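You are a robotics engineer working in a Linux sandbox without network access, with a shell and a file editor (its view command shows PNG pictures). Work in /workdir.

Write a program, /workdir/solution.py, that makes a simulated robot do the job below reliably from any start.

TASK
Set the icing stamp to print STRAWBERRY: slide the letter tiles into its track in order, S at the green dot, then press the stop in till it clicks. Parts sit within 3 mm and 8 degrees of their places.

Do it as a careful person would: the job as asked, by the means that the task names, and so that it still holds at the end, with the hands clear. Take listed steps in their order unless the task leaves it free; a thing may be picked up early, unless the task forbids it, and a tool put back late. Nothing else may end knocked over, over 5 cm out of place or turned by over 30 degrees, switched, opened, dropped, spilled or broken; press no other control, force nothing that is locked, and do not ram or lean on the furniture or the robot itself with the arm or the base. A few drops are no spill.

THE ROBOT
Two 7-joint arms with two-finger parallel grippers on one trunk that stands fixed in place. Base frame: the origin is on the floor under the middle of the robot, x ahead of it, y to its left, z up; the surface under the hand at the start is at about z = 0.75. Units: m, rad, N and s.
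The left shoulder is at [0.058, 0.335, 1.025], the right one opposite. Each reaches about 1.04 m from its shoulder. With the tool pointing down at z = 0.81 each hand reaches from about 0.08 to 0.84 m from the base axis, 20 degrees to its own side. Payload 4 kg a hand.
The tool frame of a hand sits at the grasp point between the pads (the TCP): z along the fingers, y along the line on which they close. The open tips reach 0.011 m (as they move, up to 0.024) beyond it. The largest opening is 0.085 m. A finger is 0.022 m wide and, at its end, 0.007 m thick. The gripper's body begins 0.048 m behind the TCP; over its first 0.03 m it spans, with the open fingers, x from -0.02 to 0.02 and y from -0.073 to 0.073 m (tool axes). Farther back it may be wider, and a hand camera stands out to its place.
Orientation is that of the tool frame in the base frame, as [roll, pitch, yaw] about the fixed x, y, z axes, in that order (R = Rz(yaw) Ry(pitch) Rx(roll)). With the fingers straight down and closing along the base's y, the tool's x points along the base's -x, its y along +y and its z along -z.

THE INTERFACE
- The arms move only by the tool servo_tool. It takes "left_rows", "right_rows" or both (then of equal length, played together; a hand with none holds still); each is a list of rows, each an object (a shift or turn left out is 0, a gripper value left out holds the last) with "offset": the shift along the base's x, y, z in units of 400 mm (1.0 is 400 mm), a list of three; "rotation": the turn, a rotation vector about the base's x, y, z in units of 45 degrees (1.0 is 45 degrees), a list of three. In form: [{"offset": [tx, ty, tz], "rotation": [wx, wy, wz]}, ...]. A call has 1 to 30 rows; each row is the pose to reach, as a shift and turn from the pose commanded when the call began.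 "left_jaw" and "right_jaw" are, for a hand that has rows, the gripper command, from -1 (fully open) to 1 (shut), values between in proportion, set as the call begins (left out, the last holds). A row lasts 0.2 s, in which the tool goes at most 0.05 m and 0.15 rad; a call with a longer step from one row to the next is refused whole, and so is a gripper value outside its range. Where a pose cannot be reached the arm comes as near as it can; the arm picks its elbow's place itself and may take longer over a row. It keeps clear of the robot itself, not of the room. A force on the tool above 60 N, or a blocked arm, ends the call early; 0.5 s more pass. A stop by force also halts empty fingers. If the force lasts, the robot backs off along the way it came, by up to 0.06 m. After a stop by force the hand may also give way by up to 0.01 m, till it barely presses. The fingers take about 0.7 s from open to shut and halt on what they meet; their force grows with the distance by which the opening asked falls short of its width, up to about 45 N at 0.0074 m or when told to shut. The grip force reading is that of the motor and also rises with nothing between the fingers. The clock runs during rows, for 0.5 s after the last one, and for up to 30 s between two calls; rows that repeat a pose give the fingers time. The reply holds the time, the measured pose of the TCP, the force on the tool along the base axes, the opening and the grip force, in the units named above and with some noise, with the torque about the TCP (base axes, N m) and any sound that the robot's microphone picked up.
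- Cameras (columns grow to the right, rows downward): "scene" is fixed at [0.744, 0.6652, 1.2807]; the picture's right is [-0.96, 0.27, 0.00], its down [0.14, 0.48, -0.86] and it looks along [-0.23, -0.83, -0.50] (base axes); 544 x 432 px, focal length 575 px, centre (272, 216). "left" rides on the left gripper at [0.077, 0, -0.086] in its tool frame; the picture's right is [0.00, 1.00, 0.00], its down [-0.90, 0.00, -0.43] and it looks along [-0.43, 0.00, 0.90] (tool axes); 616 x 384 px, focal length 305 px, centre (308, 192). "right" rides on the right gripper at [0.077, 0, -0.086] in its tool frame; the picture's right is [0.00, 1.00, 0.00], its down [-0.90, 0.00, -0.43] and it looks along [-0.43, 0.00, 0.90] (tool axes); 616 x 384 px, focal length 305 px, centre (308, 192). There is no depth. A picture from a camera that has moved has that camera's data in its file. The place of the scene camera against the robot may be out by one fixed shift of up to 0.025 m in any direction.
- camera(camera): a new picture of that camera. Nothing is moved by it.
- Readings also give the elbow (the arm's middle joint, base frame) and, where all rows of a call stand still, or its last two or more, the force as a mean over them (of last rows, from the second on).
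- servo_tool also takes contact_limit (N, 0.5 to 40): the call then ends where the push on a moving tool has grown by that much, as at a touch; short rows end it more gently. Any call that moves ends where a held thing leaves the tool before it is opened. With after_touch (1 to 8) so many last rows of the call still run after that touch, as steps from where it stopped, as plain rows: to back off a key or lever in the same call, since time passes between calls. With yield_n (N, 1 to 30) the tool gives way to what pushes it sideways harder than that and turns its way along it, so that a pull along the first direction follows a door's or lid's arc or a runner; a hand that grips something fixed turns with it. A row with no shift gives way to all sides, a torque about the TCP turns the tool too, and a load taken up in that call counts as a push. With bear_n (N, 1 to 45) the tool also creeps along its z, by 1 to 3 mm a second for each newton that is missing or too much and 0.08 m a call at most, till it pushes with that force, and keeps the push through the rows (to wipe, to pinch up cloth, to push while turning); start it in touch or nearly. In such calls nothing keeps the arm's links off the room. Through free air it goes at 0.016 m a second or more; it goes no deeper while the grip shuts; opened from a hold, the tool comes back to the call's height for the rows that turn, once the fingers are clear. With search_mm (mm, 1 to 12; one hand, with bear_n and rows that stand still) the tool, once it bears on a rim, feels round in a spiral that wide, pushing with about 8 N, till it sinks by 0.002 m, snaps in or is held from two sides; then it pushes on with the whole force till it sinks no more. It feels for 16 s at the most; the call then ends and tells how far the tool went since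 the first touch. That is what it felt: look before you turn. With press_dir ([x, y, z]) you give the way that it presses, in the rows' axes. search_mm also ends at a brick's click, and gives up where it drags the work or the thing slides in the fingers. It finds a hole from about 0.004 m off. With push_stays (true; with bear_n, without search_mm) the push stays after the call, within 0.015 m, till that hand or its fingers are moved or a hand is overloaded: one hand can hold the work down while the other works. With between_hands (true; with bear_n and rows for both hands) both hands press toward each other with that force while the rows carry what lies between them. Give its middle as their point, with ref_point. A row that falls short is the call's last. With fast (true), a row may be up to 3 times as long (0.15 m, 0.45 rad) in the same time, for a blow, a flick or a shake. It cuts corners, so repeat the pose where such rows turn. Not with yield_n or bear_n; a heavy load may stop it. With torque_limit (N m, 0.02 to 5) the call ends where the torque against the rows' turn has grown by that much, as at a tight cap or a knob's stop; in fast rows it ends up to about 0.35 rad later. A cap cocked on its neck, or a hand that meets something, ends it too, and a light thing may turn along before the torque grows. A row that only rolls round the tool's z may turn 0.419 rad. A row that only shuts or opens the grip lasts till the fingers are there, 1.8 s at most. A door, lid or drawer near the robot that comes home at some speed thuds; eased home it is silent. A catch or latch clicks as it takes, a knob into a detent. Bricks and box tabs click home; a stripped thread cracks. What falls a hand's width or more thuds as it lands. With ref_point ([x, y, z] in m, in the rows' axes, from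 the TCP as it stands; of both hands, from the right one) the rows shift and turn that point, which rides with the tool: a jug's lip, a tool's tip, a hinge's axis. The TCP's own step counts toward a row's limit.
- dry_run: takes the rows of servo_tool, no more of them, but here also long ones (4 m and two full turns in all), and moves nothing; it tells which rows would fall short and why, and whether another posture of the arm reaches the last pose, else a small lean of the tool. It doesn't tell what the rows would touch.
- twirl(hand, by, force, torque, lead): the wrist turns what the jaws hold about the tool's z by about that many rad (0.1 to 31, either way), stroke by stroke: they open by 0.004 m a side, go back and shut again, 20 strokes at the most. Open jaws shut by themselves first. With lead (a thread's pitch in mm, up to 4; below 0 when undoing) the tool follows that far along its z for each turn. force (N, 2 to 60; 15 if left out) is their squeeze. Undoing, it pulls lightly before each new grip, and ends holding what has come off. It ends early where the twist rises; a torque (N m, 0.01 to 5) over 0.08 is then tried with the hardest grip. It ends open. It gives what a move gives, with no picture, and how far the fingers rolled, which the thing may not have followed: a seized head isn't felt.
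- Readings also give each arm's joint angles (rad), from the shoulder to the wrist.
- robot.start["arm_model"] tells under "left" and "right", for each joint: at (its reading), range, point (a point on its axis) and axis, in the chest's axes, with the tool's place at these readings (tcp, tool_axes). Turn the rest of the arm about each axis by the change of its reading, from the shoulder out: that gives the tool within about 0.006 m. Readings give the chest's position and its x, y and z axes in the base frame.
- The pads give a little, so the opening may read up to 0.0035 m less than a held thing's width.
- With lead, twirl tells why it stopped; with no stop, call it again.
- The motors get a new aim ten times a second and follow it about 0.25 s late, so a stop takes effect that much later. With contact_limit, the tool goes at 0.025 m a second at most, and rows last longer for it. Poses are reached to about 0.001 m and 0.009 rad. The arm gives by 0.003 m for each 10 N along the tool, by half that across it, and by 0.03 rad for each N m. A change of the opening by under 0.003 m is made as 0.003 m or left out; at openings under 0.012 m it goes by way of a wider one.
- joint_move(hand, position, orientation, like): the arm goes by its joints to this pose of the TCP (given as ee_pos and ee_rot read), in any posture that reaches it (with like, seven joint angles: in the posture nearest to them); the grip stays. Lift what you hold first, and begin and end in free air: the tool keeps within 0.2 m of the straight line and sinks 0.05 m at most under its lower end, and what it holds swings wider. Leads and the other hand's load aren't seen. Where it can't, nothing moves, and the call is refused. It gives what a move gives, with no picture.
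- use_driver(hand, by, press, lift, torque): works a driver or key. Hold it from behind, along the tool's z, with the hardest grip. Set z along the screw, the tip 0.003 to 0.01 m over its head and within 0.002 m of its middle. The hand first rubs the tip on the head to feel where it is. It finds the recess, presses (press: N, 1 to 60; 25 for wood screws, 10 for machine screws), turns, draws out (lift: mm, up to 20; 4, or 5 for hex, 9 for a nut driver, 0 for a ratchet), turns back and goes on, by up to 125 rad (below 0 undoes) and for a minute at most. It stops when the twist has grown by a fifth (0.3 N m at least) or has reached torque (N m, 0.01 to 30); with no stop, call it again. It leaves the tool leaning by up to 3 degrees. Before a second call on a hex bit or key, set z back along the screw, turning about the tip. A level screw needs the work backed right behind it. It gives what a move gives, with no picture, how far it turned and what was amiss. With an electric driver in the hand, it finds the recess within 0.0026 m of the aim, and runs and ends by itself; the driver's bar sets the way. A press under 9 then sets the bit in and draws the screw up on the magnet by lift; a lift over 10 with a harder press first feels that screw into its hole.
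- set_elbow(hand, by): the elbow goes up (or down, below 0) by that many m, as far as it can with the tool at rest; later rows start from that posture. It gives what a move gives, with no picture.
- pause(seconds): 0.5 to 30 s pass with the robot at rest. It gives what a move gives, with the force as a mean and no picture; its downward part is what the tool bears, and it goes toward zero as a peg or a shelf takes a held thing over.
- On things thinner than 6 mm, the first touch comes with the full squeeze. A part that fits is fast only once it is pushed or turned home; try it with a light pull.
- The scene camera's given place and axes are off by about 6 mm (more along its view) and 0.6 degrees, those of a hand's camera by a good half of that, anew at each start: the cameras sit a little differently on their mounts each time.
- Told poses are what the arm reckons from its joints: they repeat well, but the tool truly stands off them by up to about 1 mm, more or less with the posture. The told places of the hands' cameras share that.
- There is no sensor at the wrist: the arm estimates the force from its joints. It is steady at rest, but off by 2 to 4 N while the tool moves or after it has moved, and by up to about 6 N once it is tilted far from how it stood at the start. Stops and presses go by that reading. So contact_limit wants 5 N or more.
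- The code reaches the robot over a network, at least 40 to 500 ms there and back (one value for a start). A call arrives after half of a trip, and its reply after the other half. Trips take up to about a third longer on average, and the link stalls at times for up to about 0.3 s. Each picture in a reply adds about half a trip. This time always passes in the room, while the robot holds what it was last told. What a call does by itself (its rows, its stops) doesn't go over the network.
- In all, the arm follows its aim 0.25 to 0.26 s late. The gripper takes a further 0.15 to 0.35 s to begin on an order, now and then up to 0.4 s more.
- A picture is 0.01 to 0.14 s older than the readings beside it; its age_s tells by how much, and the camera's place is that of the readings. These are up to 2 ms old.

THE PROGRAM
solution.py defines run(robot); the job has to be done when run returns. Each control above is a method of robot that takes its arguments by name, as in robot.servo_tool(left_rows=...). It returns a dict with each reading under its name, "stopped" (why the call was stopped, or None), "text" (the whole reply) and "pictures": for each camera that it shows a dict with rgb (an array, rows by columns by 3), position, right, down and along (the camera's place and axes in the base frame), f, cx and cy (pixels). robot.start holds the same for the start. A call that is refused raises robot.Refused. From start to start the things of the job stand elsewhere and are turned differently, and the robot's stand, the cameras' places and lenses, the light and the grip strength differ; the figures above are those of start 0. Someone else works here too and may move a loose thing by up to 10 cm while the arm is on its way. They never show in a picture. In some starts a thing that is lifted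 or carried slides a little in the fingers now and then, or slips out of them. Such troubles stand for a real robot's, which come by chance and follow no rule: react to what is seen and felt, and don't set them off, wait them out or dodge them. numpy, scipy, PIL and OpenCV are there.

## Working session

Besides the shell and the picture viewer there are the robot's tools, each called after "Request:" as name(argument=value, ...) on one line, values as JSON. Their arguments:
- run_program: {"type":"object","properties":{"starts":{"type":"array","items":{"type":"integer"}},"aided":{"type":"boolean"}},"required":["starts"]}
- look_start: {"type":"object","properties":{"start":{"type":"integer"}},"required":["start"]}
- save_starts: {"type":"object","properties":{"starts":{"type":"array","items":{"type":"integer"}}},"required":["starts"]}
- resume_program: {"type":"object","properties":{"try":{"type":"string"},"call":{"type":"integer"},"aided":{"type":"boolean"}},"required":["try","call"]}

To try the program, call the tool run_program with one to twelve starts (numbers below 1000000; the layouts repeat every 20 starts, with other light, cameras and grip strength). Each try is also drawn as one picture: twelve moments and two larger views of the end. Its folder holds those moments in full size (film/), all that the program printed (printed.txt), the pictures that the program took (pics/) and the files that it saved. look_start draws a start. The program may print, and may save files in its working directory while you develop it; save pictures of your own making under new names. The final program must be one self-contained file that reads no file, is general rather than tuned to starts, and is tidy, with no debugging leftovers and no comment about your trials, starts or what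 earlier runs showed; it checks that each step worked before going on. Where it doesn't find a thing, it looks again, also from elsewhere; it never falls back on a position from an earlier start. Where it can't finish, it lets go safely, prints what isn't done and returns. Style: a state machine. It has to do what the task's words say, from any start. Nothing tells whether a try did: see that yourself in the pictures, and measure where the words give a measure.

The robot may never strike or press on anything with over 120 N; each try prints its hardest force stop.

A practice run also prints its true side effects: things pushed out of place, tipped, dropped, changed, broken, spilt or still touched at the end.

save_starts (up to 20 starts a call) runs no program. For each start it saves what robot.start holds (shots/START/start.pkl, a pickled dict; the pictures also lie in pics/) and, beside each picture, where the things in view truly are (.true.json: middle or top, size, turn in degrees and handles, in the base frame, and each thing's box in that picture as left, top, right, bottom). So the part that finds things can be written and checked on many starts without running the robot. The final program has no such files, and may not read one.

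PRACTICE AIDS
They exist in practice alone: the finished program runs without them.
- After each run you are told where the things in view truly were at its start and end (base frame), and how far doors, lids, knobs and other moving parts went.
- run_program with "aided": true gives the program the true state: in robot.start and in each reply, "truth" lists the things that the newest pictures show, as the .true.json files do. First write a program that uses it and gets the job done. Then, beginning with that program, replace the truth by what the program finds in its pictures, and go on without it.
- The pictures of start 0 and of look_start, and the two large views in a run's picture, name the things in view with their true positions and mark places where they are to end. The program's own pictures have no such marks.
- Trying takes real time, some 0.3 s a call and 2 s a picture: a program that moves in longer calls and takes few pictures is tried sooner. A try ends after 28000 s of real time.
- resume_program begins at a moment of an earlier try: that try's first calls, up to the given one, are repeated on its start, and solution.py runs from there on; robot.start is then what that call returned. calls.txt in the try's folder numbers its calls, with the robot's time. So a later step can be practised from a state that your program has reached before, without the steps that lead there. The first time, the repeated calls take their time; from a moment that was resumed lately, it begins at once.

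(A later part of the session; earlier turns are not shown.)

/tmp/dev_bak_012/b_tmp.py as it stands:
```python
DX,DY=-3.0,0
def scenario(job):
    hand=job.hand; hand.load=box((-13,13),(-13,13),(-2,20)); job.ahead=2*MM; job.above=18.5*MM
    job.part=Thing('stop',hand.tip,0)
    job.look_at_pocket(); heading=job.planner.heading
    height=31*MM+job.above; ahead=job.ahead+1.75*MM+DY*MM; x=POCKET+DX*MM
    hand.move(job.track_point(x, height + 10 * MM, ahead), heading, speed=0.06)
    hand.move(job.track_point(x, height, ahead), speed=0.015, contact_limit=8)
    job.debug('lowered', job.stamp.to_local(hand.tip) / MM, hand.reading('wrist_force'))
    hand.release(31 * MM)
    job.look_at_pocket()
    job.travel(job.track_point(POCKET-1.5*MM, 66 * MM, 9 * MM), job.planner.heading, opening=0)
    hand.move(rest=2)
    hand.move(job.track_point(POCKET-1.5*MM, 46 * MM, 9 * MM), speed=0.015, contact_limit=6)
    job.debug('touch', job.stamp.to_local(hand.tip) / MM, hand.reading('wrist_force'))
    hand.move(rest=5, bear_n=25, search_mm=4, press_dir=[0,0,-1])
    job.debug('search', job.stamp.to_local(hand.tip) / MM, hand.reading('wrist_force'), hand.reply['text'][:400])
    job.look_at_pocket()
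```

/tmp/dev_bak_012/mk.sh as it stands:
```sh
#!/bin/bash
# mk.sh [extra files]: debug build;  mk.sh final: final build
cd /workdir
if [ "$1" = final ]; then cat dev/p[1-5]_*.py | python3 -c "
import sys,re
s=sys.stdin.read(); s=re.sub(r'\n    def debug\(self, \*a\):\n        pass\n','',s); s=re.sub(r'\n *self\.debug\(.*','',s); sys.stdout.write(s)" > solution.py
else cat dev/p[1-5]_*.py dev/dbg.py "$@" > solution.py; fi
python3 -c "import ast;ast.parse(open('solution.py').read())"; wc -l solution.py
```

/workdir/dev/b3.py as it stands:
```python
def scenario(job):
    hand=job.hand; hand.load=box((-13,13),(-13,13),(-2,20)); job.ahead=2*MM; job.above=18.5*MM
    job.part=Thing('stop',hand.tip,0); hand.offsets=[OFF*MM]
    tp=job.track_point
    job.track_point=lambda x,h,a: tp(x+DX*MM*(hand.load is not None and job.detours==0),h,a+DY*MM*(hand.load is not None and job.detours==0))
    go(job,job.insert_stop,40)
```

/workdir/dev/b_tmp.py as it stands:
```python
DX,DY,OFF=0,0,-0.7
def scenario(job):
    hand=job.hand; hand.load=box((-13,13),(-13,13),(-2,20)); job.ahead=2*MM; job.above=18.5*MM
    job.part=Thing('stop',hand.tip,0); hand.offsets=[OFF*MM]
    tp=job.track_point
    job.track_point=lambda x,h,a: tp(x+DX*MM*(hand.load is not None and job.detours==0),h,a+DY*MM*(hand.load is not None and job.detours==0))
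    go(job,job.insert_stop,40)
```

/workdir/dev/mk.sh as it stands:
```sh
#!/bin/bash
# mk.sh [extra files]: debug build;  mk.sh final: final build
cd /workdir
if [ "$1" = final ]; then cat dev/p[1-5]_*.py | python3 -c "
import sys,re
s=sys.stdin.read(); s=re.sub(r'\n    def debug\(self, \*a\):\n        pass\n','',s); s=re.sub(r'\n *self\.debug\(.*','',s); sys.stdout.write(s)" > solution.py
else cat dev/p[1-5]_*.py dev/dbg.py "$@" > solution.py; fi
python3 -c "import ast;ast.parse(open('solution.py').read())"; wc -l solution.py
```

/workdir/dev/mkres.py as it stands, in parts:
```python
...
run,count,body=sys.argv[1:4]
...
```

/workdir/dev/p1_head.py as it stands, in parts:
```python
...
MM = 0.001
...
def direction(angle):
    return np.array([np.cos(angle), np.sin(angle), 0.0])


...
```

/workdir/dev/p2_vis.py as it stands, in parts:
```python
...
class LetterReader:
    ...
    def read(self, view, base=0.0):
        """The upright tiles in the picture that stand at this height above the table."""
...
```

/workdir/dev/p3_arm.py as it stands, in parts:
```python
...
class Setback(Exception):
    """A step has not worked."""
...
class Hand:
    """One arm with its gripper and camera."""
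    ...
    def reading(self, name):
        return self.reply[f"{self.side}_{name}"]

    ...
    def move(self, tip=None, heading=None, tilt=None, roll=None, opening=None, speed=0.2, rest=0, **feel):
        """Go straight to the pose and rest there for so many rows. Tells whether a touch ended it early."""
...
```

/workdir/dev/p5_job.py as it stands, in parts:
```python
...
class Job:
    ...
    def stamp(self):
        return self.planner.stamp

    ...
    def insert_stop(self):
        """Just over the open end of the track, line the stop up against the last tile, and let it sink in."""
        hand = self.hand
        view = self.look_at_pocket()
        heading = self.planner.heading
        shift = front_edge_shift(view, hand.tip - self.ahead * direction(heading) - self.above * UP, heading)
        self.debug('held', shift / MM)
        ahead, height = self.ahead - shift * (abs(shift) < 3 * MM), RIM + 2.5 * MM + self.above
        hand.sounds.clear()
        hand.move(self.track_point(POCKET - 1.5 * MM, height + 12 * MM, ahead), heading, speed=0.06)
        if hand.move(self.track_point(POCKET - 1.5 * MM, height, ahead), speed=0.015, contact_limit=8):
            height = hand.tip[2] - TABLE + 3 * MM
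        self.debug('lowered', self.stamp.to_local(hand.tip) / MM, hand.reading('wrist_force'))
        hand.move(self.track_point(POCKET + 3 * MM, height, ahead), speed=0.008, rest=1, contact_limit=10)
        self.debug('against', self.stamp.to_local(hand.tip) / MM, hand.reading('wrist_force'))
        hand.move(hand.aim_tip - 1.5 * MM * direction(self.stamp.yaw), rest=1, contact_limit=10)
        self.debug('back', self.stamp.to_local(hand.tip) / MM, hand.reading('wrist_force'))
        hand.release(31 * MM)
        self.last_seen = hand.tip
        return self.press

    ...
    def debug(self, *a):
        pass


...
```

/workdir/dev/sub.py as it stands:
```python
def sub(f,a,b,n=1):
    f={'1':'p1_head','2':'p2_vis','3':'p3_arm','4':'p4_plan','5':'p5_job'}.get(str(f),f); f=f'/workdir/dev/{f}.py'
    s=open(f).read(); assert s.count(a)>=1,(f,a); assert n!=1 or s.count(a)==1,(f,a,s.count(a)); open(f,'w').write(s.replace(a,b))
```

Request:
resume_program(try="012_start31", call=398, aided=true)

```text
start 31: the program ran to its end; ended at 767 s after 139 calls; force stops 0; side effects: none; picture: runs/015_start31/film.png
truly, at the start (base frame, m): icing stamp middle [0.809, 0.089, 0.767], turned -95.0 degrees; letter s tile middle [0.678, 0.072, 0.762], turned -86.0 degrees; letter t tile middle [0.637, 0.129, 0.762], turned -64.0 degrees; letter r tile middle [0.693, -0.077, 0.762], turned 162.0 degrees; letter a tile middle [0.594, 0.084, 0.762], turned -96.0 degrees; letter w tile middle [0.612, 0.041, 0.762], turned -96.0 degrees; letter b tile middle [0.618, 0.175, 0.762], turned -122.0 degrees; letter e tile middle [0.681, 0.023, 0.762], turned -102.0 degrees; letter r tile middle [0.735, 0.148, 0.762], turned -97.0 degrees; letter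 r tile middle [0.733, 0.194, 0.762], turned -95.0 degrees; letter y tile middle [0.736, 0.071, 0.762], turned -127.0 degrees; end stop middle [0.593, -0.039, 0.76], turned 32.0 degrees; icing scraper middle [0.708, 0.3, 0.756], turned -82.0 degrees; strawberry middle [0.71, 0.602, 0.77], turned -80.0 degrees; side plate middle [0.75, 0.6, 0.76], turned -90.0 degrees; strawberry puree jug middle [0.885, 0.465, 0.8], turned -30.0 degrees
truly, at the end (base frame, m): icing stamp middle [0.807, 0.09, 0.767], turned -94.0 degrees; letter s tile middle [0.8, -0.007, 0.782], turned -92.0 degrees; letter t tile middle [0.801, 0.013, 0.782], turned -92.0 degrees; letter r tile middle [0.81, 0.132, 0.782], turned -92.0 degrees; letter a tile middle [0.804, 0.052, 0.782], turned -92.0 degrees; letter w tile middle [0.806, 0.072, 0.782], turned -92.0 degrees; letter b tile middle [0.807, 0.092, 0.782], turned -92.0 degrees; letter e tile middle [0.808, 0.112, 0.782], turned -92.0 degrees; letter r tile middle [0.803, 0.033, 0.782], turned -92.0 degrees; letter r tile middle [0.811, 0.152, 0.782], turned -92.0 degrees; letter y tile middle [0.813, 0.172, 0.782], turned -92.0 degrees; end stop middle [0.814, 0.196, 0.781], turned -5.0 degrees; side plate middle [0.75, 0.6, 0.76], turned -90.0 degrees
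truly, parts that move: front carrier clip turns from 0 (shut) to 168 (open) degrees: 166 at the start, 166 to 166 on the way, 166 at the end
4.2, 1.6, 38.2] False
 585.0   press 45 [-108.04   15.94   46.39] [-2.8, -1.1, 2.9] False
 585.0 grip stop upside down [813.21 198.32] yaw 266 left h -1.65 t 0.45 cost 7.2/0.0 -> [0.85 0.28] h -0.35 c 3.0
 593.3   width 26.4 [813.82 198.33 789.83]
 593.3 put_down 
 603.0   down [849.9  275.1  772.34] [850.  275.  771.8] [-1.4, -1.2, 1.7] 26.4
 605.9 choose 
 605.9 inspect 
 607.5 grip stop upside down [850.86 272.74] yaw 337 left h -0.39 t 0.45 cost 0.1/6.1 -> [0.8  0.35] h 1.00 c 0.7
 613.7   width 26.0 [851.1  273.12 760.96]
 613.7 put_down 
 622.3   down [800.54 350.1  762.81] [800. 350. 763.] [-1.8, -2.6, 0.5] 26.0
 625.3 choose 
 625.3 inspect 
 629.4 grip stop upside down [798.98 351.06] yaw 417 left h -2.15 t -0.44 cost 1.7/2.0 -> [0.83 0.32] h -0.70 c 1.0
 643.4   width 26.0 [797.63 348.71 759.9 ]
 643.4 put_down 
 659.5   down [825.31 325.19 767.58] [825.   325.   767.69] [-0.7, -3.1, 1.2] 26.0
 662.3 choose 
 662.3 search 
 674.7   examined stop on its side [818.89 330.95 750.  ] 140.2 0.94
 674.7 choose 
 674.7 inspect 
 677.4 grip stop on its side [818.76 330.84] yaw -40 left h -0.70 t 0.45 cost 0.3/7.0 -> [0.73 0.18] h -1.75 c 1.5
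 685.5   width 26.0 [818.85 330.81 761.46]
 685.5 put_down 
 693.6   down [724.98 174.85 763.03] [725. 175. 763.] [-2.0, -0.5, 0.6] 26.0
 696.7 choose 
 696.7 inspect 
 698.2 grip stop on its side [722.98 174.52] yaw -101 left h -1.76 t -0.44 cost 1.4/1.6 -> [0.73 0.18] h 0.70 c 0.7
 705.7   width 26.0 [722.02 171.38 759.42]
 705.7 put_down 
 718.0   down [725.05 175.51 765.34] [725.   175.   765.66] [-1.7, -3.0, 1.7] 26.0
 721.0 choose 
 721.0 search 
 724.6 choose 
 724.6 inspect 
 726.3 grip stop upright [714.83 169.2 ] yaw 39 left h -0.88 t 0.45 cost 0.3/0.3
 733.1   width 26.0 [715.9  167.4  768.18]
 733.1 insert_stop 
 738.0   held 0.01
 742.1   lowered [-108.54    2.31   50.33] [-1.4, -1.3, 1.8]
 743.5   against [-103.81    2.14   50.43] [-1.7, -0.1, 2.0]
 744.6   back [-106.32    2.07   50.53] [-1.0, -1.7, 2.4]
 746.4 press 
 754.2   touch [-107.6     9.45   47.26] [-1.8, -1.9, 2.1]
 757.5   press 20 [-107.92   10.76   45.87] [-7.3, 0.6, 19.7] True
 757.5 finish 
 761.5   row [('S', ([97.8,  0.7]), 3), ('T', ([77.9,  0.7]), 2), ('R', ([57.9,  0.7]), 3), ('A', ([38. ,  0.7]), 3), ('W', ([18.1,  0.6]), 2), ('B', ([-1.9,  0.5]), 2), ('E', ([-21.6,   0.5]), 3), ('R', ([-41.8,   0.4]), 3), ('R', ([-61.7,   0.4]), 3), ('Y', ([-81.7,   0.3]), 2)]
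 767.3   parked left from [-0.    1.02 -0.83  1.23  1.15  0.9  -0.98]
```

```bash
cd /workdir; (echo "DX,DY,OFF=-2.0,2.0,0.7"; cat dev/b3.py) > dev/b_tmp.py; python3 dev/mkres.py 012_start22 10 dev/b_tmp.py 452; dev/mk.sh dev/s_tmp.py
```

```text
1558 solution.py
```

Request:
resume_program(try="012_start22", call=302, aided=true)

```text
start 22: the program ran to its end; ended at 489 s after 24 calls; force stops 0; side effects: none; picture: runs/016_start22/film.png
truly, at the start (base frame, m): icing stamp middle [0.664, 0.121, 0.767], turned -88.0 degrees; letter s tile middle [0.572, 0.118, 0.762], turned 110.0 degrees; letter t tile middle [0.607, 0.236, 0.762], turned -96.0 degrees; letter r tile middle [0.53, 0.058, 0.762], turned -179.0 degrees; letter a tile middle [0.545, 0.219, 0.762], turned -16.0 degrees; letter w tile middle [0.484, 0.014, 0.762], turned 45.0 degrees; letter b tile middle [0.523, 0.314, 0.762], turned -120.0 degrees; letter e tile middle [0.596, 0.026, 0.762], turned -72.0 degrees; letter r tile middle [0.502, 0.118, 0.762], turned 58.0 degrees; letter r tile middle [0.583, 0.177, 0.762], turned -88.0 degrees; letter y tile middle [0.597, -0.078, 0.762], turned -100.0 degrees; end stop middle [0.534, -0.029, 0.76], turned -68.0 degrees; strawberry middle [0.641, 0.607, 0.767], turned 172.0 degrees; strawberry middle [0.61, 0.652, 0.77], turned -80.0 degrees; icing scraper middle [0.608, 0.35, 0.756], turned -82.0 degrees; strawberry middle [0.686, 0.632, 0.772], turned 70.0 degrees
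truly, at the end (base frame, m): icing stamp middle [0.666, 0.121, 0.767], turned -89.0 degrees; letter s tile middle [0.668, 0.022, 0.782], turned -86.0 degrees; letter t tile middle [0.667, 0.042, 0.782], turned -86.0 degrees; letter r tile middle [0.667, 0.062, 0.782], turned -86.0 degrees; letter a tile middle [0.666, 0.082, 0.782], turned -86.0 degrees; letter w tile middle [0.666, 0.102, 0.782], turned -86.0 degrees; letter b tile middle [0.666, 0.122, 0.782], turned -86.0 degrees; letter e tile middle [0.665, 0.142, 0.782], turned -86.0 degrees; letter r tile middle [0.664, 0.182, 0.782], turned -86.0 degrees; letter r tile middle [0.665, 0.162, 0.782], turned -86.0 degrees; letter y tile middle [0.664, 0.202, 0.782], turned -86.0 degrees; end stop middle [0.663, 0.226, 0.781], turned 1.0 degrees; strawberry middle [0.641, 0.607, 0.767], turned 172.0 degrees; side plate middle [0.65, 0.65, 0.76], turned -90.0 degrees; icing scraper middle [0.608, 0.35, 0.756], turned -82.0 degrees; strawberry puree jug middle [0.785, 0.515, 0.8], turned -30.0 degrees
Done: the track reads STRAWBERRY from the green dot, and the stop has clicked.
 451.7 insert_stop 
 454.9   held -1.51
 458.5   lowered [-108.99    5.67   49.78] [-1.9, 2.0, -1.5]
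 460.2   against [-104.5     6.23   50.48] [-1.7, 3.3, -1.6]
 461.3   back [-105.44    5.66   50.28] [-1.3, 1.6, -2.4]
 463.0 press 
 470.2   touch [-106.36    9.34   47.6 ] [-2.4, 0.0, 3.5]
 473.6   press 20 [-106.     10.17   47.07] [-8.8, 1.4, 19.9] False
 476.8   press 30 [-105.66   10.91   46.75] [-11.2, 2.0, 30.9] False
 480.1   press 38 [-106.12   11.59   45.98] [-14.9, 2.4, 38.0] True
 480.1 finish 
 483.6   row [('S', ([98.6,  0.6]), 2), ('T', ([78.6,  0.7]), 2), ('R', ([58.8,  0.7]), 3), ('A', ([38.8,  0.7]), 2), ('W', ([18.9,  0.7]), 3), ('B', ([-1. ,  0.6]), 3), ('E', ([-20.7,   0.5]), 2), ('R', ([-40.8,   0.5]), 3), ('R', ([-60.7,   0.4]), 3), ('Y', ([-80.7,   0.2]), 2)]
 488.6   parked left from [ 0.56  0.61  0.13  1.79  0.41  0.37 -0.86]
```

```bash
cd /workdir; (echo "DX,DY,OFF=1.0,-3.5,0.7"; cat dev/b3.py) > dev/b_tmp.py; python3 dev/mkres.py 012_start22 10 dev/b_tmp.py 452; dev/mk.sh dev/s_tmp.py
```

```text
1558 solution.py
```

Request:
resume_program(try="012_start22", call=302, aided=true)

```text
start 22: the program ran to its end; ended at 544 s after 62 calls; force stops 0; side effects: none; picture: runs/017_start22/film.png
truly, at the start (base frame, m): icing stamp middle [0.664, 0.121, 0.767], turned -88.0 degrees; letter s tile middle [0.572, 0.118, 0.762], turned 110.0 degrees; letter t tile middle [0.607, 0.236, 0.762], turned -96.0 degrees; letter r tile middle [0.53, 0.058, 0.762], turned -179.0 degrees; letter a tile middle [0.545, 0.219, 0.762], turned -16.0 degrees; letter w tile middle [0.484, 0.014, 0.762], turned 45.0 degrees; letter b tile middle [0.523, 0.314, 0.762], turned -120.0 degrees; letter e tile middle [0.596, 0.026, 0.762], turned -72.0 degrees; letter r tile middle [0.502, 0.118, 0.762], turned 58.0 degrees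; letter r tile middle [0.583, 0.177, 0.762], turned -88.0 degrees; letter y tile middle [0.597, -0.078, 0.762], turned -100.0 degrees; end stop middle [0.534, -0.029, 0.76], turned -68.0 degrees; strawberry middle [0.641, 0.607, 0.767], turned 172.0 degrees; strawberry middle [0.61, 0.652, 0.77], turned -80.0 degrees; icing scraper middle [0.608, 0.35, 0.756], turned -82.0 degrees; strawberry middle [0.686, 0.632, 0.772], turned 70.0 degrees
truly, at the end (base frame, m): icing stamp middle [0.665, 0.117, 0.767], turned -88.0 degrees; letter s tile middle [0.667, 0.019, 0.782], turned -86.0 degrees; letter t tile middle [0.667, 0.039, 0.782], turned -86.0 degrees; letter r tile middle [0.666, 0.058, 0.782], turned -86.0 degrees; letter a tile middle [0.666, 0.078, 0.782], turned -86.0 degrees; letter w tile middle [0.665, 0.098, 0.782], turned -86.0 degrees; letter b tile middle [0.665, 0.118, 0.782], turned -86.0 degrees; letter e tile middle [0.664, 0.138, 0.782], turned -86.0 degrees; letter r tile middle [0.663, 0.178, 0.782], turned -86.0 degrees; letter r tile middle [0.664, 0.158, 0.782], turned -86.0 degrees; letter y tile middle [0.662, 0.198, 0.782], turned -86.0 degrees; end stop middle [0.661, 0.223, 0.781], turned 92.0 degrees; strawberry middle [0.641, 0.607, 0.767], turned 172.0 degrees; side plate middle [0.65, 0.65, 0.76], turned -90.0 degrees; icing scraper middle [0.608, 0.35, 0.756], turned -82.0 degrees; strawberry puree jug middle [0.785, 0.515, 0.8], turned -30.0 degrees
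truly, parts that move: front carrier clip turns from 0 (shut) to 168 (open) degrees: 166 at the start, 166 to 166 on the way, 166 at the end
The stop has not sunk into the track; it is taken out again.
Done: the track reads STRAWBERRY from the green dot, and the stop has clicked.
 451.7 insert_stop 
 454.9   held -1.71
 458.6   lowered [-105.82    0.58   49.67] [-1.3, 1.6, -2.5]
 460.1   against [-101.63    0.94   50.57] [-0.9, 3.0, -2.0]
 461.2   back [-102.37    0.66   50.37] [-0.8, 1.2, -2.4]
 462.9 press 
 470.4   touch [-106.51    9.57   51.28] [-0.8, 1.2, -0.7]
 470.4 grip stop caught [658.55 224.88] yaw 272 left h -1.54 t 0.45 cost 1.6/0.0 -> [0.73 0.23] h 0.00 c 2.9
 479.0   width 27.6 [660.81 225.01 789.78]
 479.0 put_down 
 491.8   down [725.05 224.44 770.3 ] [725.   225.   769.84] [-1.2, 1.8, -0.2] 27.2
 494.8 choose 
 494.8 search 
 496.4 choose 
 496.4 inspect 
 498.4 grip stop upright [721.68 223.6 ] yaw -1 left h -0.02 t 0.45 cost 0.2/0.2
 504.5   width 26.0 [723.7  223.32 768.28]
 504.5 insert_stop 
 509.1   held -0.59
 512.5   lowered [-106.42    3.     50.5 ] [-1.7, 1.9, -1.1]
 514.0   against [-102.59    2.84   50.6 ] [0.4, 2.7, -1.5]
 515.1   back [-103.      2.76   50.3 ] [0.7, 0.8, -1.5]
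 517.0 press 
 524.5   touch [-106.32    9.22   47.38] [0.1, -1.2, 2.3]
 527.8   press 20 [-106.17    9.82   47.08] [-6.0, 0.4, 19.9] False
 531.1   press 30 [-106.     10.9    47.03] [-9.5, 1.1, 29.5] False
 534.4   press 38 [-106.01   11.36   46.06] [-10.8, 3.7, 36.9] True
 534.4 finish 
 538.0   row [('S', ([98.8,  0.5]), 2), ('T', ([78.9,  0.8]), 2), ('R', ([59.1,  0.8]), 3), ('A', ([39.1,  0.8]), 2), ('W', ([19.3,  0.5]), 3), ('B', ([-0.7,  0.6]), 3), ('E', ([-20.3,   0.5]), 3), ('R', ([-40.4,   0.7]), 3), ('R', ([-60.2,   0.4]), 2), ('Y', ([-80.2,   0.2]), 2)]
 543.7   parked left from [ 0.55  0.61  0.09  1.79  0.47  0.38 -0.93]
```

```bash
cd /workdir; python3 - <<'EOF'
exec(open('/workdir/dev/sub.py').read())
sub(5,'''hand.move(hand.aim_tip - 1.5 * MM * direction(self.stamp.yaw), rest=1, contact_limit=10)''','''hand.move(hand.aim_tip - MM * direction(self.stamp.yaw), rest=1, contact_limit=10)''')
EOF
cat > dev/s2.py <<'EOF'

_sv2 = Hand._servo
RNG = None
def _servo2(self, poses, **o):
    global RNG
    if RNG is None: RNG = np.random.default_rng(int(1e4 * self.robot.start['left_ee_pos'][0]))
    if self.load is not None and not set(o) & {'contact_limit', 'bear_n'} and len(poses) >= 4 and RNG.random() < 0.14:
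        k = RNG.integers(2, len(poses) - 1)
        _sv2(self, poses[:k], **o)
        w = self.reading('width'); self.load = None
        _sv2(self, poses[k:k + 4], **{f'{self.side}_jaw': 1 - (w + 0.012) / 0.0425})
        JOB.debug('FORCED DROP')
        raise Setback('it has slipped out of the fingers')
    return _sv2(self, poses, **o)
Hand._servo = _servo2
EOF
dev/mk.sh dev/s2.py
```

```text
1541 solution.py
```

Request:
run_program(starts=[24,32,33,34,35,36], aided=true)

```text
start 24: the program ran to its end; ended at 1364 s after 800 calls; force stops 0; side effects: none; picture: runs/018_start24/film.png
truly, at the start (base frame, m): icing stamp middle [0.818, 0.076, 0.767], turned -89.0 degrees; letter s tile middle [0.636, 0.142, 0.762], turned 178.0 degrees; letter t tile middle [0.55, 0.165, 0.762], turned -116.0 degrees; letter r tile middle [0.706, 0.087, 0.762], turned 55.0 degrees; letter a tile middle [0.752, 0.223, 0.762], turned -102.0 degrees; letter w tile middle [0.702, -0.025, 0.762], turned -62.0 degrees; letter b tile middle [0.546, 0.216, 0.762], turned 168.0 degrees; letter e tile middle [0.634, 0.067, 0.762], turned -88.0 degrees; letter r tile middle [0.539, 0.073, 0.762], turned -70.0 degrees; letter r tile middle [0.699, 0.167, 0.762], turned -58.0 degrees; letter y tile middle [0.615, 0.015, 0.762], turned 71.0 degrees; end stop middle [0.575, -0.107, 0.76], turned 39.0 degrees; icing scraper middle [0.658, 0.3, 0.756], turned -82.0 degrees; strawberry middle [0.691, 0.557, 0.767], turned 172.0 degrees; front carrier clip middle [0.861, 0.21, 0.82], turned to 166.0 degrees (shut 0.0, open 168.0); strawberry middle [0.66, 0.602, 0.77], turned -80.0 degrees
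truly, at the end (base frame, m): icing stamp middle [0.82, 0.076, 0.767], turned -90.0 degrees; letter s tile middle [0.82, -0.023, 0.782], turned -88.0 degrees; letter t tile middle [0.82, -0.003, 0.782], turned -88.0 degrees; letter r tile middle [0.82, 0.117, 0.782], turned -88.0 degrees; letter a tile middle [0.82, 0.037, 0.782], turned -88.0 degrees; letter w tile middle [0.82, 0.057, 0.782], turned -88.0 degrees; letter b tile middle [0.82, 0.077, 0.782], turned -88.0 degrees; letter e tile middle [0.821, 0.097, 0.782], turned -88.0 degrees; letter r tile middle [0.82, 0.017, 0.782], turned -88.0 degrees; letter r tile middle [0.82, 0.137, 0.782], turned -88.0 degrees; letter y tile middle [0.82, 0.157, 0.782], turned -88.0 degrees; end stop middle [0.82, 0.182, 0.781], turned -180.0 degrees; strawberry middle [0.691, 0.557, 0.767], turned 172.0 degrees; side plate middle [0.7, 0.6, 0.76], turned -90.0 degrees; icing scraper middle [0.658, 0.3, 0.756], turned -82.0 degrees
truly, parts that move: front carrier clip turns from 0 (shut) to 168 (open) degrees: 166 at the start, 140.3 to 168 on the way, 168 at the end; turntable platter turns from 0 (shut) to 360 (open) degrees: 5.8 at the start, 5.8 to 5.8 on the way, 5.8 at the end
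Setback with the R: it has slipped out of the fingers
Setback with the R: it has slipped out of the fingers
Setback with the R: it has slipped out of the fingers
Setback with the R: it has slipped out of the fingers
Setback with the R: it has slipped out of the fingers
Setback with the R: it has slipped out of the fingers
Setback with the A: it has slipped out of the fingers
Setback with the A: it has slipped out of the fingers
Setback with the R: it has slipped out of the fingers
Setback with the R: it has slipped out of the fingers
Setback with the R: it has slipped out of the fingers
Setback with the R: it has slipped out of the fingers
Setback with the stop: it has slipped out of the fingers
The stop has not sunk into the track; it is taken out again.
Done: the track reads STRAWBERRY from the green dot, and the stop has clicked.
clock 1363.8 pics 184

start 32: the program ran to its end; ended at 964 s after 659 calls; force stops 0; side effects: none; picture: runs/018_start32/film.png
truly, at the start (base frame, m): icing stamp middle [0.687, -0.013, 0.767], turned -89.0 degrees; letter s tile middle [0.634, -0.025, 0.762], turned -90.0 degrees; letter t tile middle [0.59, 0.023, 0.762], turned -40.0 degrees; letter r tile middle [0.611, -0.172, 0.762], turned 130.0 degrees; letter a tile middle [0.748, -0.058, 0.762], turned -102.0 degrees; letter w tile middle [0.553, -0.084, 0.762], turned 162.0 degrees; letter b tile middle [0.541, 0.051, 0.762], turned 26.0 degrees; letter e tile middle [0.616, -0.084, 0.762], turned -66.0 degrees; letter r tile middle [0.535, -0.03, 0.762], turned 94.0 degrees; letter r tile middle [0.741, 0.003, 0.762], turned -98.0 degrees; letter y tile middle [0.534, -0.195, 0.762], turned -19.0 degrees; end stop middle [0.559, -0.135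, 0.76], turned 99.0 degrees; icing scraper middle [0.658, 0.2, 0.756], turned -82.0 degrees; strawberry middle [0.691, 0.457, 0.767], turned 172.0 degrees; front carrier clip middle [0.861, 0.11, 0.82], turned to 166.0 degrees (shut 0.0, open 168.0); strawberry middle [0.66, 0.502, 0.77], turned -80.0 degrees
truly, at the end (base frame, m): icing stamp middle [0.687, -0.014, 0.767], turned -89.0 degrees; letter s tile middle [0.688, -0.112, 0.782], turned -87.0 degrees; letter t tile middle [0.688, -0.092, 0.782], turned -87.0 degrees; letter r tile middle [0.687, 0.027, 0.782], turned -87.0 degrees; letter a tile middle [0.688, -0.052, 0.782], turned -87.0 degrees; letter w tile middle [0.688, -0.032, 0.782], turned -87.0 degrees; letter b tile middle [0.687, -0.012, 0.782], turned -87.0 degrees; letter e tile middle [0.687, 0.008, 0.782], turned -87.0 degrees; letter r tile middle [0.688, -0.072, 0.782], turned -87.0 degrees; letter r tile middle [0.687, 0.047, 0.782], turned -87.0 degrees; letter y tile middle [0.686, 0.067, 0.782], turned -87.0 degrees; end stop middle [0.686, 0.092, 0.781], turned 91.0 degrees; strawberry middle [0.66, 0.502, 0.77], turned -80.0 degrees; strawberry middle [0.691, 0.457, 0.767], turned 172.0 degrees; side plate middle [0.7, 0.5, 0.76], turned -90.0 degrees
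truly, parts that move: front carrier clip turns from 0 (shut) to 168 (open) degrees: 166 at the start, 166 to 166 on the way, 166 at the end
Setback with the R: it has slipped out of the fingers
Setback with the R: it has slipped out of the fingers
Setback with the R: it has slipped out of the fingers
Setback with the R: it has slipped out of the fingers
Setback with the Y: it has slipped out of the fingers
Setback with the Y: it has slipped out of the fingers
Setback with the Y: it has slipped out of the fingers
Setback with the Y: it has slipped out of the fingers
Setback with the Y: it has slipped out of the fingers
Done: the track reads STRAWBERRY from the green dot, and the stop has clicked.
clock 963.8 pics 155

start 33: the program ran to its end; ended at 632 s after 433 calls; force stops 0; side effects: none; picture: runs/018_start33/film.png
truly, at the start (base frame, m): icing stamp middle [0.787, 0.133, 0.767], turned -87.0 degrees; letter s tile middle [0.718, 0.026, 0.762], turned -71.0 degrees; letter t tile middle [0.582, 0.102, 0.762], turned -80.0 degrees; letter r tile middle [0.637, 0.135, 0.762], turned -87.0 degrees; letter a tile middle [0.688, 0.22, 0.762], turned -97.0 degrees; letter w tile middle [0.597, 0.052, 0.762], turned -69.0 degrees; letter b tile middle [0.587, 0.282, 0.762], turned 54.0 degrees; letter e tile middle [0.671, 0.027, 0.762], turned 86.0 degrees; letter r tile middle [0.581, 0.148, 0.762], turned -132.0 degrees; letter r tile middle [0.704, 0.171, 0.762], turned -89.0 degrees; letter y tile middle [0.644, -0.036, 0.762], turned 71.0 degrees; end stop middle [0.671, -0.091, 0.76], turned -164.0 degrees; icing scraper middle [0.708, 0.35, 0.756], turned -82.0 degrees
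truly, at the end (base frame, m): icing stamp middle [0.785, 0.133, 0.767], turned -86.0 degrees; letter s tile middle [0.792, 0.034, 0.782], turned -84.0 degrees; letter t tile middle [0.791, 0.054, 0.782], turned -84.0 degrees; letter r tile middle [0.789, 0.074, 0.782], turned -84.0 degrees; letter a tile middle [0.788, 0.094, 0.782], turned -84.0 degrees; letter w tile middle [0.787, 0.114, 0.782], turned -84.0 degrees; letter b tile middle [0.785, 0.134, 0.782], turned -84.0 degrees; letter e tile middle [0.784, 0.153, 0.782], turned -84.0 degrees; letter r tile middle [0.781, 0.193, 0.782], turned -84.0 degrees; letter r tile middle [0.783, 0.173, 0.782], turned -84.0 degrees; letter y tile middle [0.78, 0.213, 0.782], turned -84.0 degrees; end stop middle [0.778, 0.238, 0.781], turned -86.0 degrees; side plate middle [0.75, 0.65, 0.76], turned -90.0 degrees; icing scraper middle [0.708, 0.35, 0.756], turned -82.0 degrees
truly, parts that move: front carrier clip turns from 0 (shut) to 168 (open) degrees: 166 at the start, 166 to 166 on the way, 166 at the end
Setback with the T: it has slipped out of the fingers
Setback with the R: it has slipped out of the fingers
Done: the track reads STRAWBERRY from the green dot, and the stop has clicked.
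clock 631.6 pics 87

start 34: the program ran to its end; ended at 952 s after 534 calls; force stops 2, the hardest at 97 N; side effects: none; picture: runs/018_start34/film.png
truly, at the start (base frame, m): icing stamp middle [0.724, 0.085, 0.767], turned -95.0 degrees; letter s tile middle [0.624, 0.063, 0.762], turned -92.0 degrees; letter t tile middle [0.589, 0.191, 0.762], turned -162.0 degrees; letter r tile middle [0.587, 0.007, 0.762], turned -83.0 degrees; letter a tile middle [0.657, 0.186, 0.762], turned -63.0 degrees; letter w tile middle [0.534, -0.007, 0.762], turned 11.0 degrees; letter b tile middle [0.57, 0.256, 0.762], turned -85.0 degrees; letter e tile middle [0.645, -0.018, 0.762], turned -66.0 degrees; letter r tile middle [0.575, 0.058, 0.762], turned -46.0 degrees; letter r tile middle [0.643, 0.115, 0.762], turned -94.0 degrees; letter y tile middle [0.651, -0.135, 0.762], turned 125.0 degrees; end stop middle [0.644, -0.078, 0.76], turned 14.0 degrees; icing scraper middle [0.658, 0.3, 0.756], turned -82.0 degrees; strawberry middle [0.691, 0.557, 0.767], turned 172.0 degrees; strawberry middle [0.66, 0.602, 0.77], turned -80.0 degrees; icing spatula middle [0.859, -0.095, 0.764], turned 2.0 degrees
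truly, at the end (base frame, m): icing stamp middle [0.747, 0.066, 0.767], turned -74.0 degrees; letter s tile middle [0.775, -0.029, 0.782], turned -74.0 degrees; letter t tile middle [0.769, -0.01, 0.782], turned -74.0 degrees; letter r tile middle [0.736, 0.105, 0.782], turned -74.0 degrees; letter a tile middle [0.758, 0.029, 0.782], turned -74.0 degrees; letter w tile middle [0.752, 0.048, 0.782], turned -74.0 degrees; letter b tile middle [0.747, 0.067, 0.782], turned -74.0 degrees; letter e tile middle [0.741, 0.086, 0.782], turned -74.0 degrees; letter r tile middle [0.73, 0.124, 0.782], turned -74.0 degrees; letter r tile middle [0.763, 0.009, 0.782], turned -74.0 degrees; letter y tile middle [0.724, 0.143, 0.782], turned -74.0 degrees; end stop middle [0.717, 0.167, 0.784], turned 110.0 degrees; icing scraper middle [0.658, 0.3, 0.756], turned -82.0 degrees
truly, parts that move: front carrier clip turns from 0 (shut) to 168 (open) degrees: 166 at the start, 166 to 166 on the way, 166 at the end; turntable platter turns from 0 (shut) to 360 (open) degrees: 0 at the start, 0 to 0 on the way, 0 at the end
Setback with the B: it has slipped out of the fingers
Setback with the B: it has slipped out of the fingers
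Setback with the stop: it has slipped out of the fingers
The stop has sunk in but does not click; it is taken out and turned over.
Setback with the stop: the fingers did not close on it
The stop has sunk in but does not click; it is taken out and turned over.
Setback with the stop: the fingers met something on the way down
The stop has sunk in but does not click; it is taken out and turned over.
Setback with the stop: the fingers met something on the way down
The stop has not sunk into the track; it is taken out again.
The stop has sunk in but does not click; it is taken out and turned over.
Not done: the tiles are in the track, but the stop has not clicked.
clock 952.1 pics 104

start 35: the program ran to its end; ended at 491 s after 359 calls; force stops 0; side effects: none; picture: runs/018_start35/film.png
truly, at the start (base frame, m): icing stamp middle [0.721, -0.066, 0.767], turned -88.0 degrees; letter s tile middle [0.653, -0.046, 0.762], turned -78.0 degrees; letter t tile middle [0.532, -0.072, 0.762], turned -100.0 degrees; letter r tile middle [0.621, -0.233, 0.762], turned 143.0 degrees; letter a tile middle [0.594, 0.048, 0.762], turned -89.0 degrees; letter w tile middle [0.579, -0.119, 0.762], turned -76.0 degrees; letter b tile middle [0.545, 0.042, 0.762], turned 18.0 degrees; letter e tile middle [0.778, -0.104, 0.762], turned 35.0 degrees; letter r tile middle [0.578, -0.068, 0.762], turned -81.0 degrees; letter r tile middle [0.635, 0.005, 0.762], turned -5.0 degrees; letter y tile middle [0.651, -0.143, 0.762], turned 10.0 degrees; end stop middle [0.535, -0.275, 0.76], turned 110.0 degrees; icing scraper middle [0.658, 0.15, 0.756], turned -82.0 degrees; icing spatula middle [0.859, -0.245, 0.764], turned 2.0 degrees
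truly, at the end (base frame, m): icing stamp middle [0.806, -0.094, 0.767], turned -122.0 degrees; letter s tile middle [0.828, -0.056, 0.782], turned -122.0 degrees; letter r tile middle [0.621, -0.233, 0.762], turned 143.0 degrees; letter a tile middle [0.594, 0.048, 0.762], turned -89.0 degrees; letter w tile middle [0.579, -0.119, 0.762], turned -76.0 degrees; letter b tile middle [0.545, 0.042, 0.762], turned 17.0 degrees; letter r tile middle [0.672, 0.079, 0.761], turned -82.0 degrees; letter r tile middle [0.637, 0.003, 0.762], turned -7.0 degrees; letter y tile middle [0.651, -0.143, 0.762], turned 10.0 degrees; end stop middle [0.535, -0.275, 0.76], turned 110.0 degrees
truly, parts that move: front carrier clip turns from 0 (shut) to 168 (open) degrees: 166 at the start, 166 to 166 on the way, 166 at the end; turntable platter turns from 0 (shut) to 360 (open) degrees: 0 at the start, 0 to 0 on the way, 0 at the end
ack with the R: the right arm has not reached its pose
Setback with the R: the right arm has not reached its pose
Setback with the R: the right arm has not reached its pose
Setback with the R: the right arm has not reached its pose
Setback with the R: the right arm has not reached its pose
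Setback with the R: the right arm has not reached its pose
Setback with the R: the right arm has not reached its pose
Setback with the R: the right arm has not reached its pose
Setback with the R: the right arm has not reached its pose
Setback with the R: the right arm has not reached its pose
Setback with the R: the right arm has not reached its pose
Setback with the R: the right arm has not reached its pose
Setback with the R: the right arm has not reached its pose
Setback with the R: the right arm has not reached its pose
Setback with the R: the right arm has not reached its pose
Setback with the R: the right arm has not reached its pose
Setback with the R: the right arm has not reached its pose
Setback with the R: the right arm has not reached its pose
Setback with the R: the right arm has not reached its pose
Setback with the R: the right arm has not reached its pose
Setback with the R: the right arm has not reached its pose
Setback with the R: the right arm has not reached its pose
Setback with the R: the right arm has not reached its pose
Setback with the R: the right arm has not reached its pose
Setback with the R: the right arm has not reached its pose
Setback with the R: the right arm has not reached its pose
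Setback with the R: the right arm has not reached its pose
Setback with the R: the right arm has not reached its pose
Setback with the R: the right arm has not reached its pose
Setback with the R: the right arm has not reached its pose
Setback with the R: the right arm has not reached its pose
Setback with the R: the right arm has not reached its pose
Setback with the R: the right arm has not reached its pose
Setback with the R: the right arm has not reached its pose
Setback with the R: the right arm has not reached its pose
Setback with the R: the right arm has not reached its pose
Setback with the R: the right arm has not reached its pose
Setback with the R: the right arm has not reached its pose
Setback with the R: the right arm has not reached its pose
Setback with the R: the right arm has not reached its pose
Setback with the R: the right arm has not reached its pose
Not done: the tiles RAWBERRY and the stop are not in the track.
clock 491.4 pics 101

start 36: the program ran to its end; ended at 1060 s after 702 calls; force stops 0; side effects: none; picture: runs/018_start36/film.png
truly, at the start (base frame, m): icing stamp middle [0.718, -0.065, 0.767], turned -96.0 degrees; letter s tile middle [0.649, -0.067, 0.762], turned -90.0 degrees; letter t tile middle [0.562, 0.027, 0.762], turned -57.0 degrees; letter r tile middle [0.643, -0.211, 0.762], turned -84.0 degrees; letter a tile middle [0.627, 0.028, 0.762], turned 89.0 degrees; letter w tile middle [0.568, -0.142, 0.762], turned -91.0 degrees; letter b tile middle [0.563, 0.077, 0.762], turned 27.0 degrees; letter e tile middle [0.649, -0.122, 0.762], turned 98.0 degrees; letter r tile middle [0.584, -0.07, 0.762], turned -157.0 degrees; letter r tile middle [0.644, -0.018, 0.762], turned -102.0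 degrees; letter y tile middle [0.556, -0.215, 0.762], turned -15.0 degrees; end stop middle [0.587, -0.299, 0.76], turned 59.0 degrees; icing scraper middle [0.658, 0.15, 0.756], turned -82.0 degrees; icing spatula middle [0.859, -0.245, 0.764], turned 2.0 degrees
truly, at the end (base frame, m): icing stamp middle [0.721, -0.063, 0.767], turned -97.0 degrees; letter s tile middle [0.707, -0.161, 0.782], turned -98.0 degrees; letter t tile middle [0.71, -0.141, 0.782], turned -98.0 degrees; letter r tile middle [0.728, -0.003, 0.782], turned -98.0 degrees; letter a tile middle [0.715, -0.102, 0.782], turned -98.0 degrees; letter w tile middle [0.718, -0.082, 0.782], turned -98.0 degrees; letter b tile middle [0.721, -0.062, 0.782], turned -98.0 degrees; letter e tile middle [0.723, -0.042, 0.782], turned -98.0 degrees; letter r tile middle [0.726, -0.023, 0.782], turned -98.0 degrees; letter r tile middle [0.713, -0.121, 0.782], turned -98.0 degrees; letter y tile middle [0.732, 0.017, 0.782], turned -98.0 degrees; end stop middle [0.734, 0.042, 0.781], turned -7.0 degrees
truly, parts that move: front carrier clip turns from 0 (shut) to 168 (open) degrees: 166 at the start, 166 to 166 on the way, 166 at the end; turntable platter turns from 0 (shut) to 360 (open) degrees: 0 at the start, 0 to 0 on the way, 0 at the end
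Setback with the T: it has slipped out of the fingers
Setback with the W: it has slipped out of the fingers
Setback with the W: it has slipped out of the fingers
Setback with the W: it has slipped out of the fingers
Setback with the Y: it has slipped out of the fingers
The stop has not sunk into the track; it is taken out again.
Setback with the stop: it has slipped out of the fingers
The stop has sunk in but does not click; it is taken out and turned over.
Setback with the stop: the fingers did not close on it
Done: the track reads STRAWBERRY from the green dot, and the stop has clicked.
clock 1060.0 pics 139
```

```bash
cd /workdir; for s in 24 36; do echo == $s; grep -v " pic " runs/018_start$s/trace.txt | awk '/grip stop/{f=1} f' | grep -vE "choose|inspect|search|put_down|  row" | cut -c1-170 | head -44; done
```

```text
== 24
1213.0 grip stop upright [ 574.8  -106.24] yaw 39 left h -0.89 t 0.45 cost 0.1/0.1
1221.5   width 25.8 [ 575.85 -108.13  768.44]
1221.5 insert_stop 
1228.4   held 0.84
1231.8   FORCED DROP
1231.8 SETBACK it has slipped out of the fingers at [819.63 183.59 813.19] [-106.44    1.52   63.19] j=[0.0, 1.063, -0.571, 1.047, 0.859, 0.794, -0.719] stopped=None
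1231.8 recover 
1231.8 press 
1239.2   touch [-106.54    9.82   51.8 ] [-0.6, 1.0, 0.6]
1239.2 grip stop caught [818.03 183.1 ] yaw 270 left h -1.56 t 0.45 cost 2.2/0.0 -> [0.75 0.18] h 0.00 c 2.8
1248.6   width 21.8 [818.18 183.76 789.91]
1260.7   down [750.21 175.06 771.58] [750.   175.   771.57] [-0.3, 0.9, -1.2] 21.1
1276.0   examined stop on its side [752.2  175.27 750.  ] 89.31 1.0
1278.2 grip stop on its side [752.1  175.12] yaw 90 left h 1.56 t -0.44 cost 1.4/1.6 -> [0.75 0.18] h 0.70 c 0.6
1289.4   width 25.8 [752.15 178.03 759.62]
1300.0   down [750.08 174.95 766.41] [750.   175.   765.39] [-0.3, 2.4, 0.3] 25.8
1310.5 grip stop upright [745.64 172.34] yaw 40 left h -0.88 t 0.45 cost 0.2/0.2
1318.9   width 25.8 [746.93 170.91 768.68]
1318.9 insert_stop 
1325.3   held 0.01
1329.2   lowered [-107.1     2.57   49.91] [-0.7, 1.2, -1.4]
1330.9   against [-103.05    2.54   50.41] [-0.2, 1.9, -0.4]
1332.1   back [-103.9     2.25   50.41] [-0.6, 2.1, -0.1]
1334.0 press 
1343.8   touch [-106.79    9.5    48.14] [-0.6, 0.8, -0.3]
1347.3   press 20 [-106.42   11.79   47.48] [-8.9, 2.8, 20.2] False
1350.8   press 30 [-106.66   12.54   46.76] [-13.6, 3.7, 30.3] True
1350.8 finish 
1363.8   parked left from [ 0.17  0.99 -0.55  1.12  0.89  0.85 -0.93]
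[array([ 0.27, -0.28, -3.81,  7.28, -3.52, -0.78]), array([ 4.99, -3.11, -6.75, -3.66,  4.17,  0.58])]
== 36
 917.9 grip stop upright [ 588.3  -300.33] yaw 59 left h -0.54 t 0.45 cost 0.6/0.6
 924.2   width 26.0 [ 590.22 -301.78  768.21]
 924.2 insert_stop 
 930.5   held -1.04
 934.9   lowered [-109.31    3.4    50.18] [1.4, -1.6, 3.4]
 936.3   against [-105.07    3.99   50.68] [0.4, 2.9, 3.3]
 937.4   back [-105.02    3.89   50.68] [0.3, 2.6, 3.1]
 939.2 press 
 945.7   touch [-107.04    9.19   52.08] [-0.9, -1.7, 6.0]
 945.7 grip stop caught [727.51  39.5 ] yaw 265 left h -1.66 t 0.45 cost 2.1/0.0 -> [0.65 0.03] h -0.35 c 2.9
 954.0   width 26.0 [727.74  40.23 785.43]
 963.6   down [649.68  25.6  765.99] [650.    25.   765.52] [-0.2, -2.6, 1.9] 26.0
 970.8 grip stop upright [646.38  24.02] yaw -26 left h -0.45 t 0.45 cost 0.1/0.1
 976.4   width 26.0 [647.78  22.91 768.28]
 976.4 insert_stop 
 980.5   held -1.11
 984.3   FORCED DROP
 984.3 SETBACK it has slipped out of the fingers at [730.89  42.08 812.99] [-109.09    2.86   62.99] j=[0.768, 0.955, 0.586, 1.269, -0.515, 0.618, -0.047] stopped=None
 984.3 recover 
 984.3 press 
 990.9   touch [-108.99    9.29   49.96] [3.1, -1.9, 2.2]
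 994.1   press 20 [-108.95   17.86   47.39] [4.0, -1.8, 19.0] False
 997.3   press 30 [-108.05   19.18   30.91] [-2.0, 1.7, 29.3] False
1000.6   press 38 [-107.43   20.62   29.26] [-0.8, 1.2, 38.5] False
1004.3   press 45 [-107.41   20.45   29.42] [0.8, 0.5, 3.4] False
1004.3 grip stop upside down [728.09  40.01] yaw 265 left h -1.66 t 0.45 cost 2.0/0.0 -> [0.65 0.03] h -0.35 c 3.0
1013.1   width 0.0 [729.02  39.84 784.58]
1015.1 SETBACK the fingers did not close on it at [729.02  39.84 784.58] [-105.92    0.94   34.58] j=[0.162, 1.23, -0.175, 0.616, -0.3, 1.255, 1.538] stopped=None
1015.1 recover 
1015.1 press 
1023.0 grip stop upright [661.42  29.57] yaw 60 left h -0.52 t 0.45 cost 0.1/0.1
1028.8   width 26.0 [663.07  28.42 768.74]
1028.8 insert_stop 
1032.8   held 0.02
1036.0   lowered [-108.42    1.92   50.9 ] [1.5, -2.1, 3.1]
1037.4   against [-104.84    1.98   50.8 ] [0.8, -0.8, 1.9]
1038.5   back [-104.74    1.99   50.9 ] [0.7, -0.9, 1.8]
1040.1 press 
1046.8   touch [-108.74    9.25   47.66] [0.4, -1.3, 5.5]
1050.1   press 20 [-108.78   10.03   46.25] [-5.6, 2.6, 20.2] True
1050.1 finish 
1060.0   parked left from [ 0.97  0.93  0.66  1.27 -0.46  0.68 -0.22]
[array([-0.22,  2.7 , -0.88,  4.18, -6.02,  6.17]), array([-1.05,  0.56, -2.46, -8.7 ,  0.52,  0.01])]
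```

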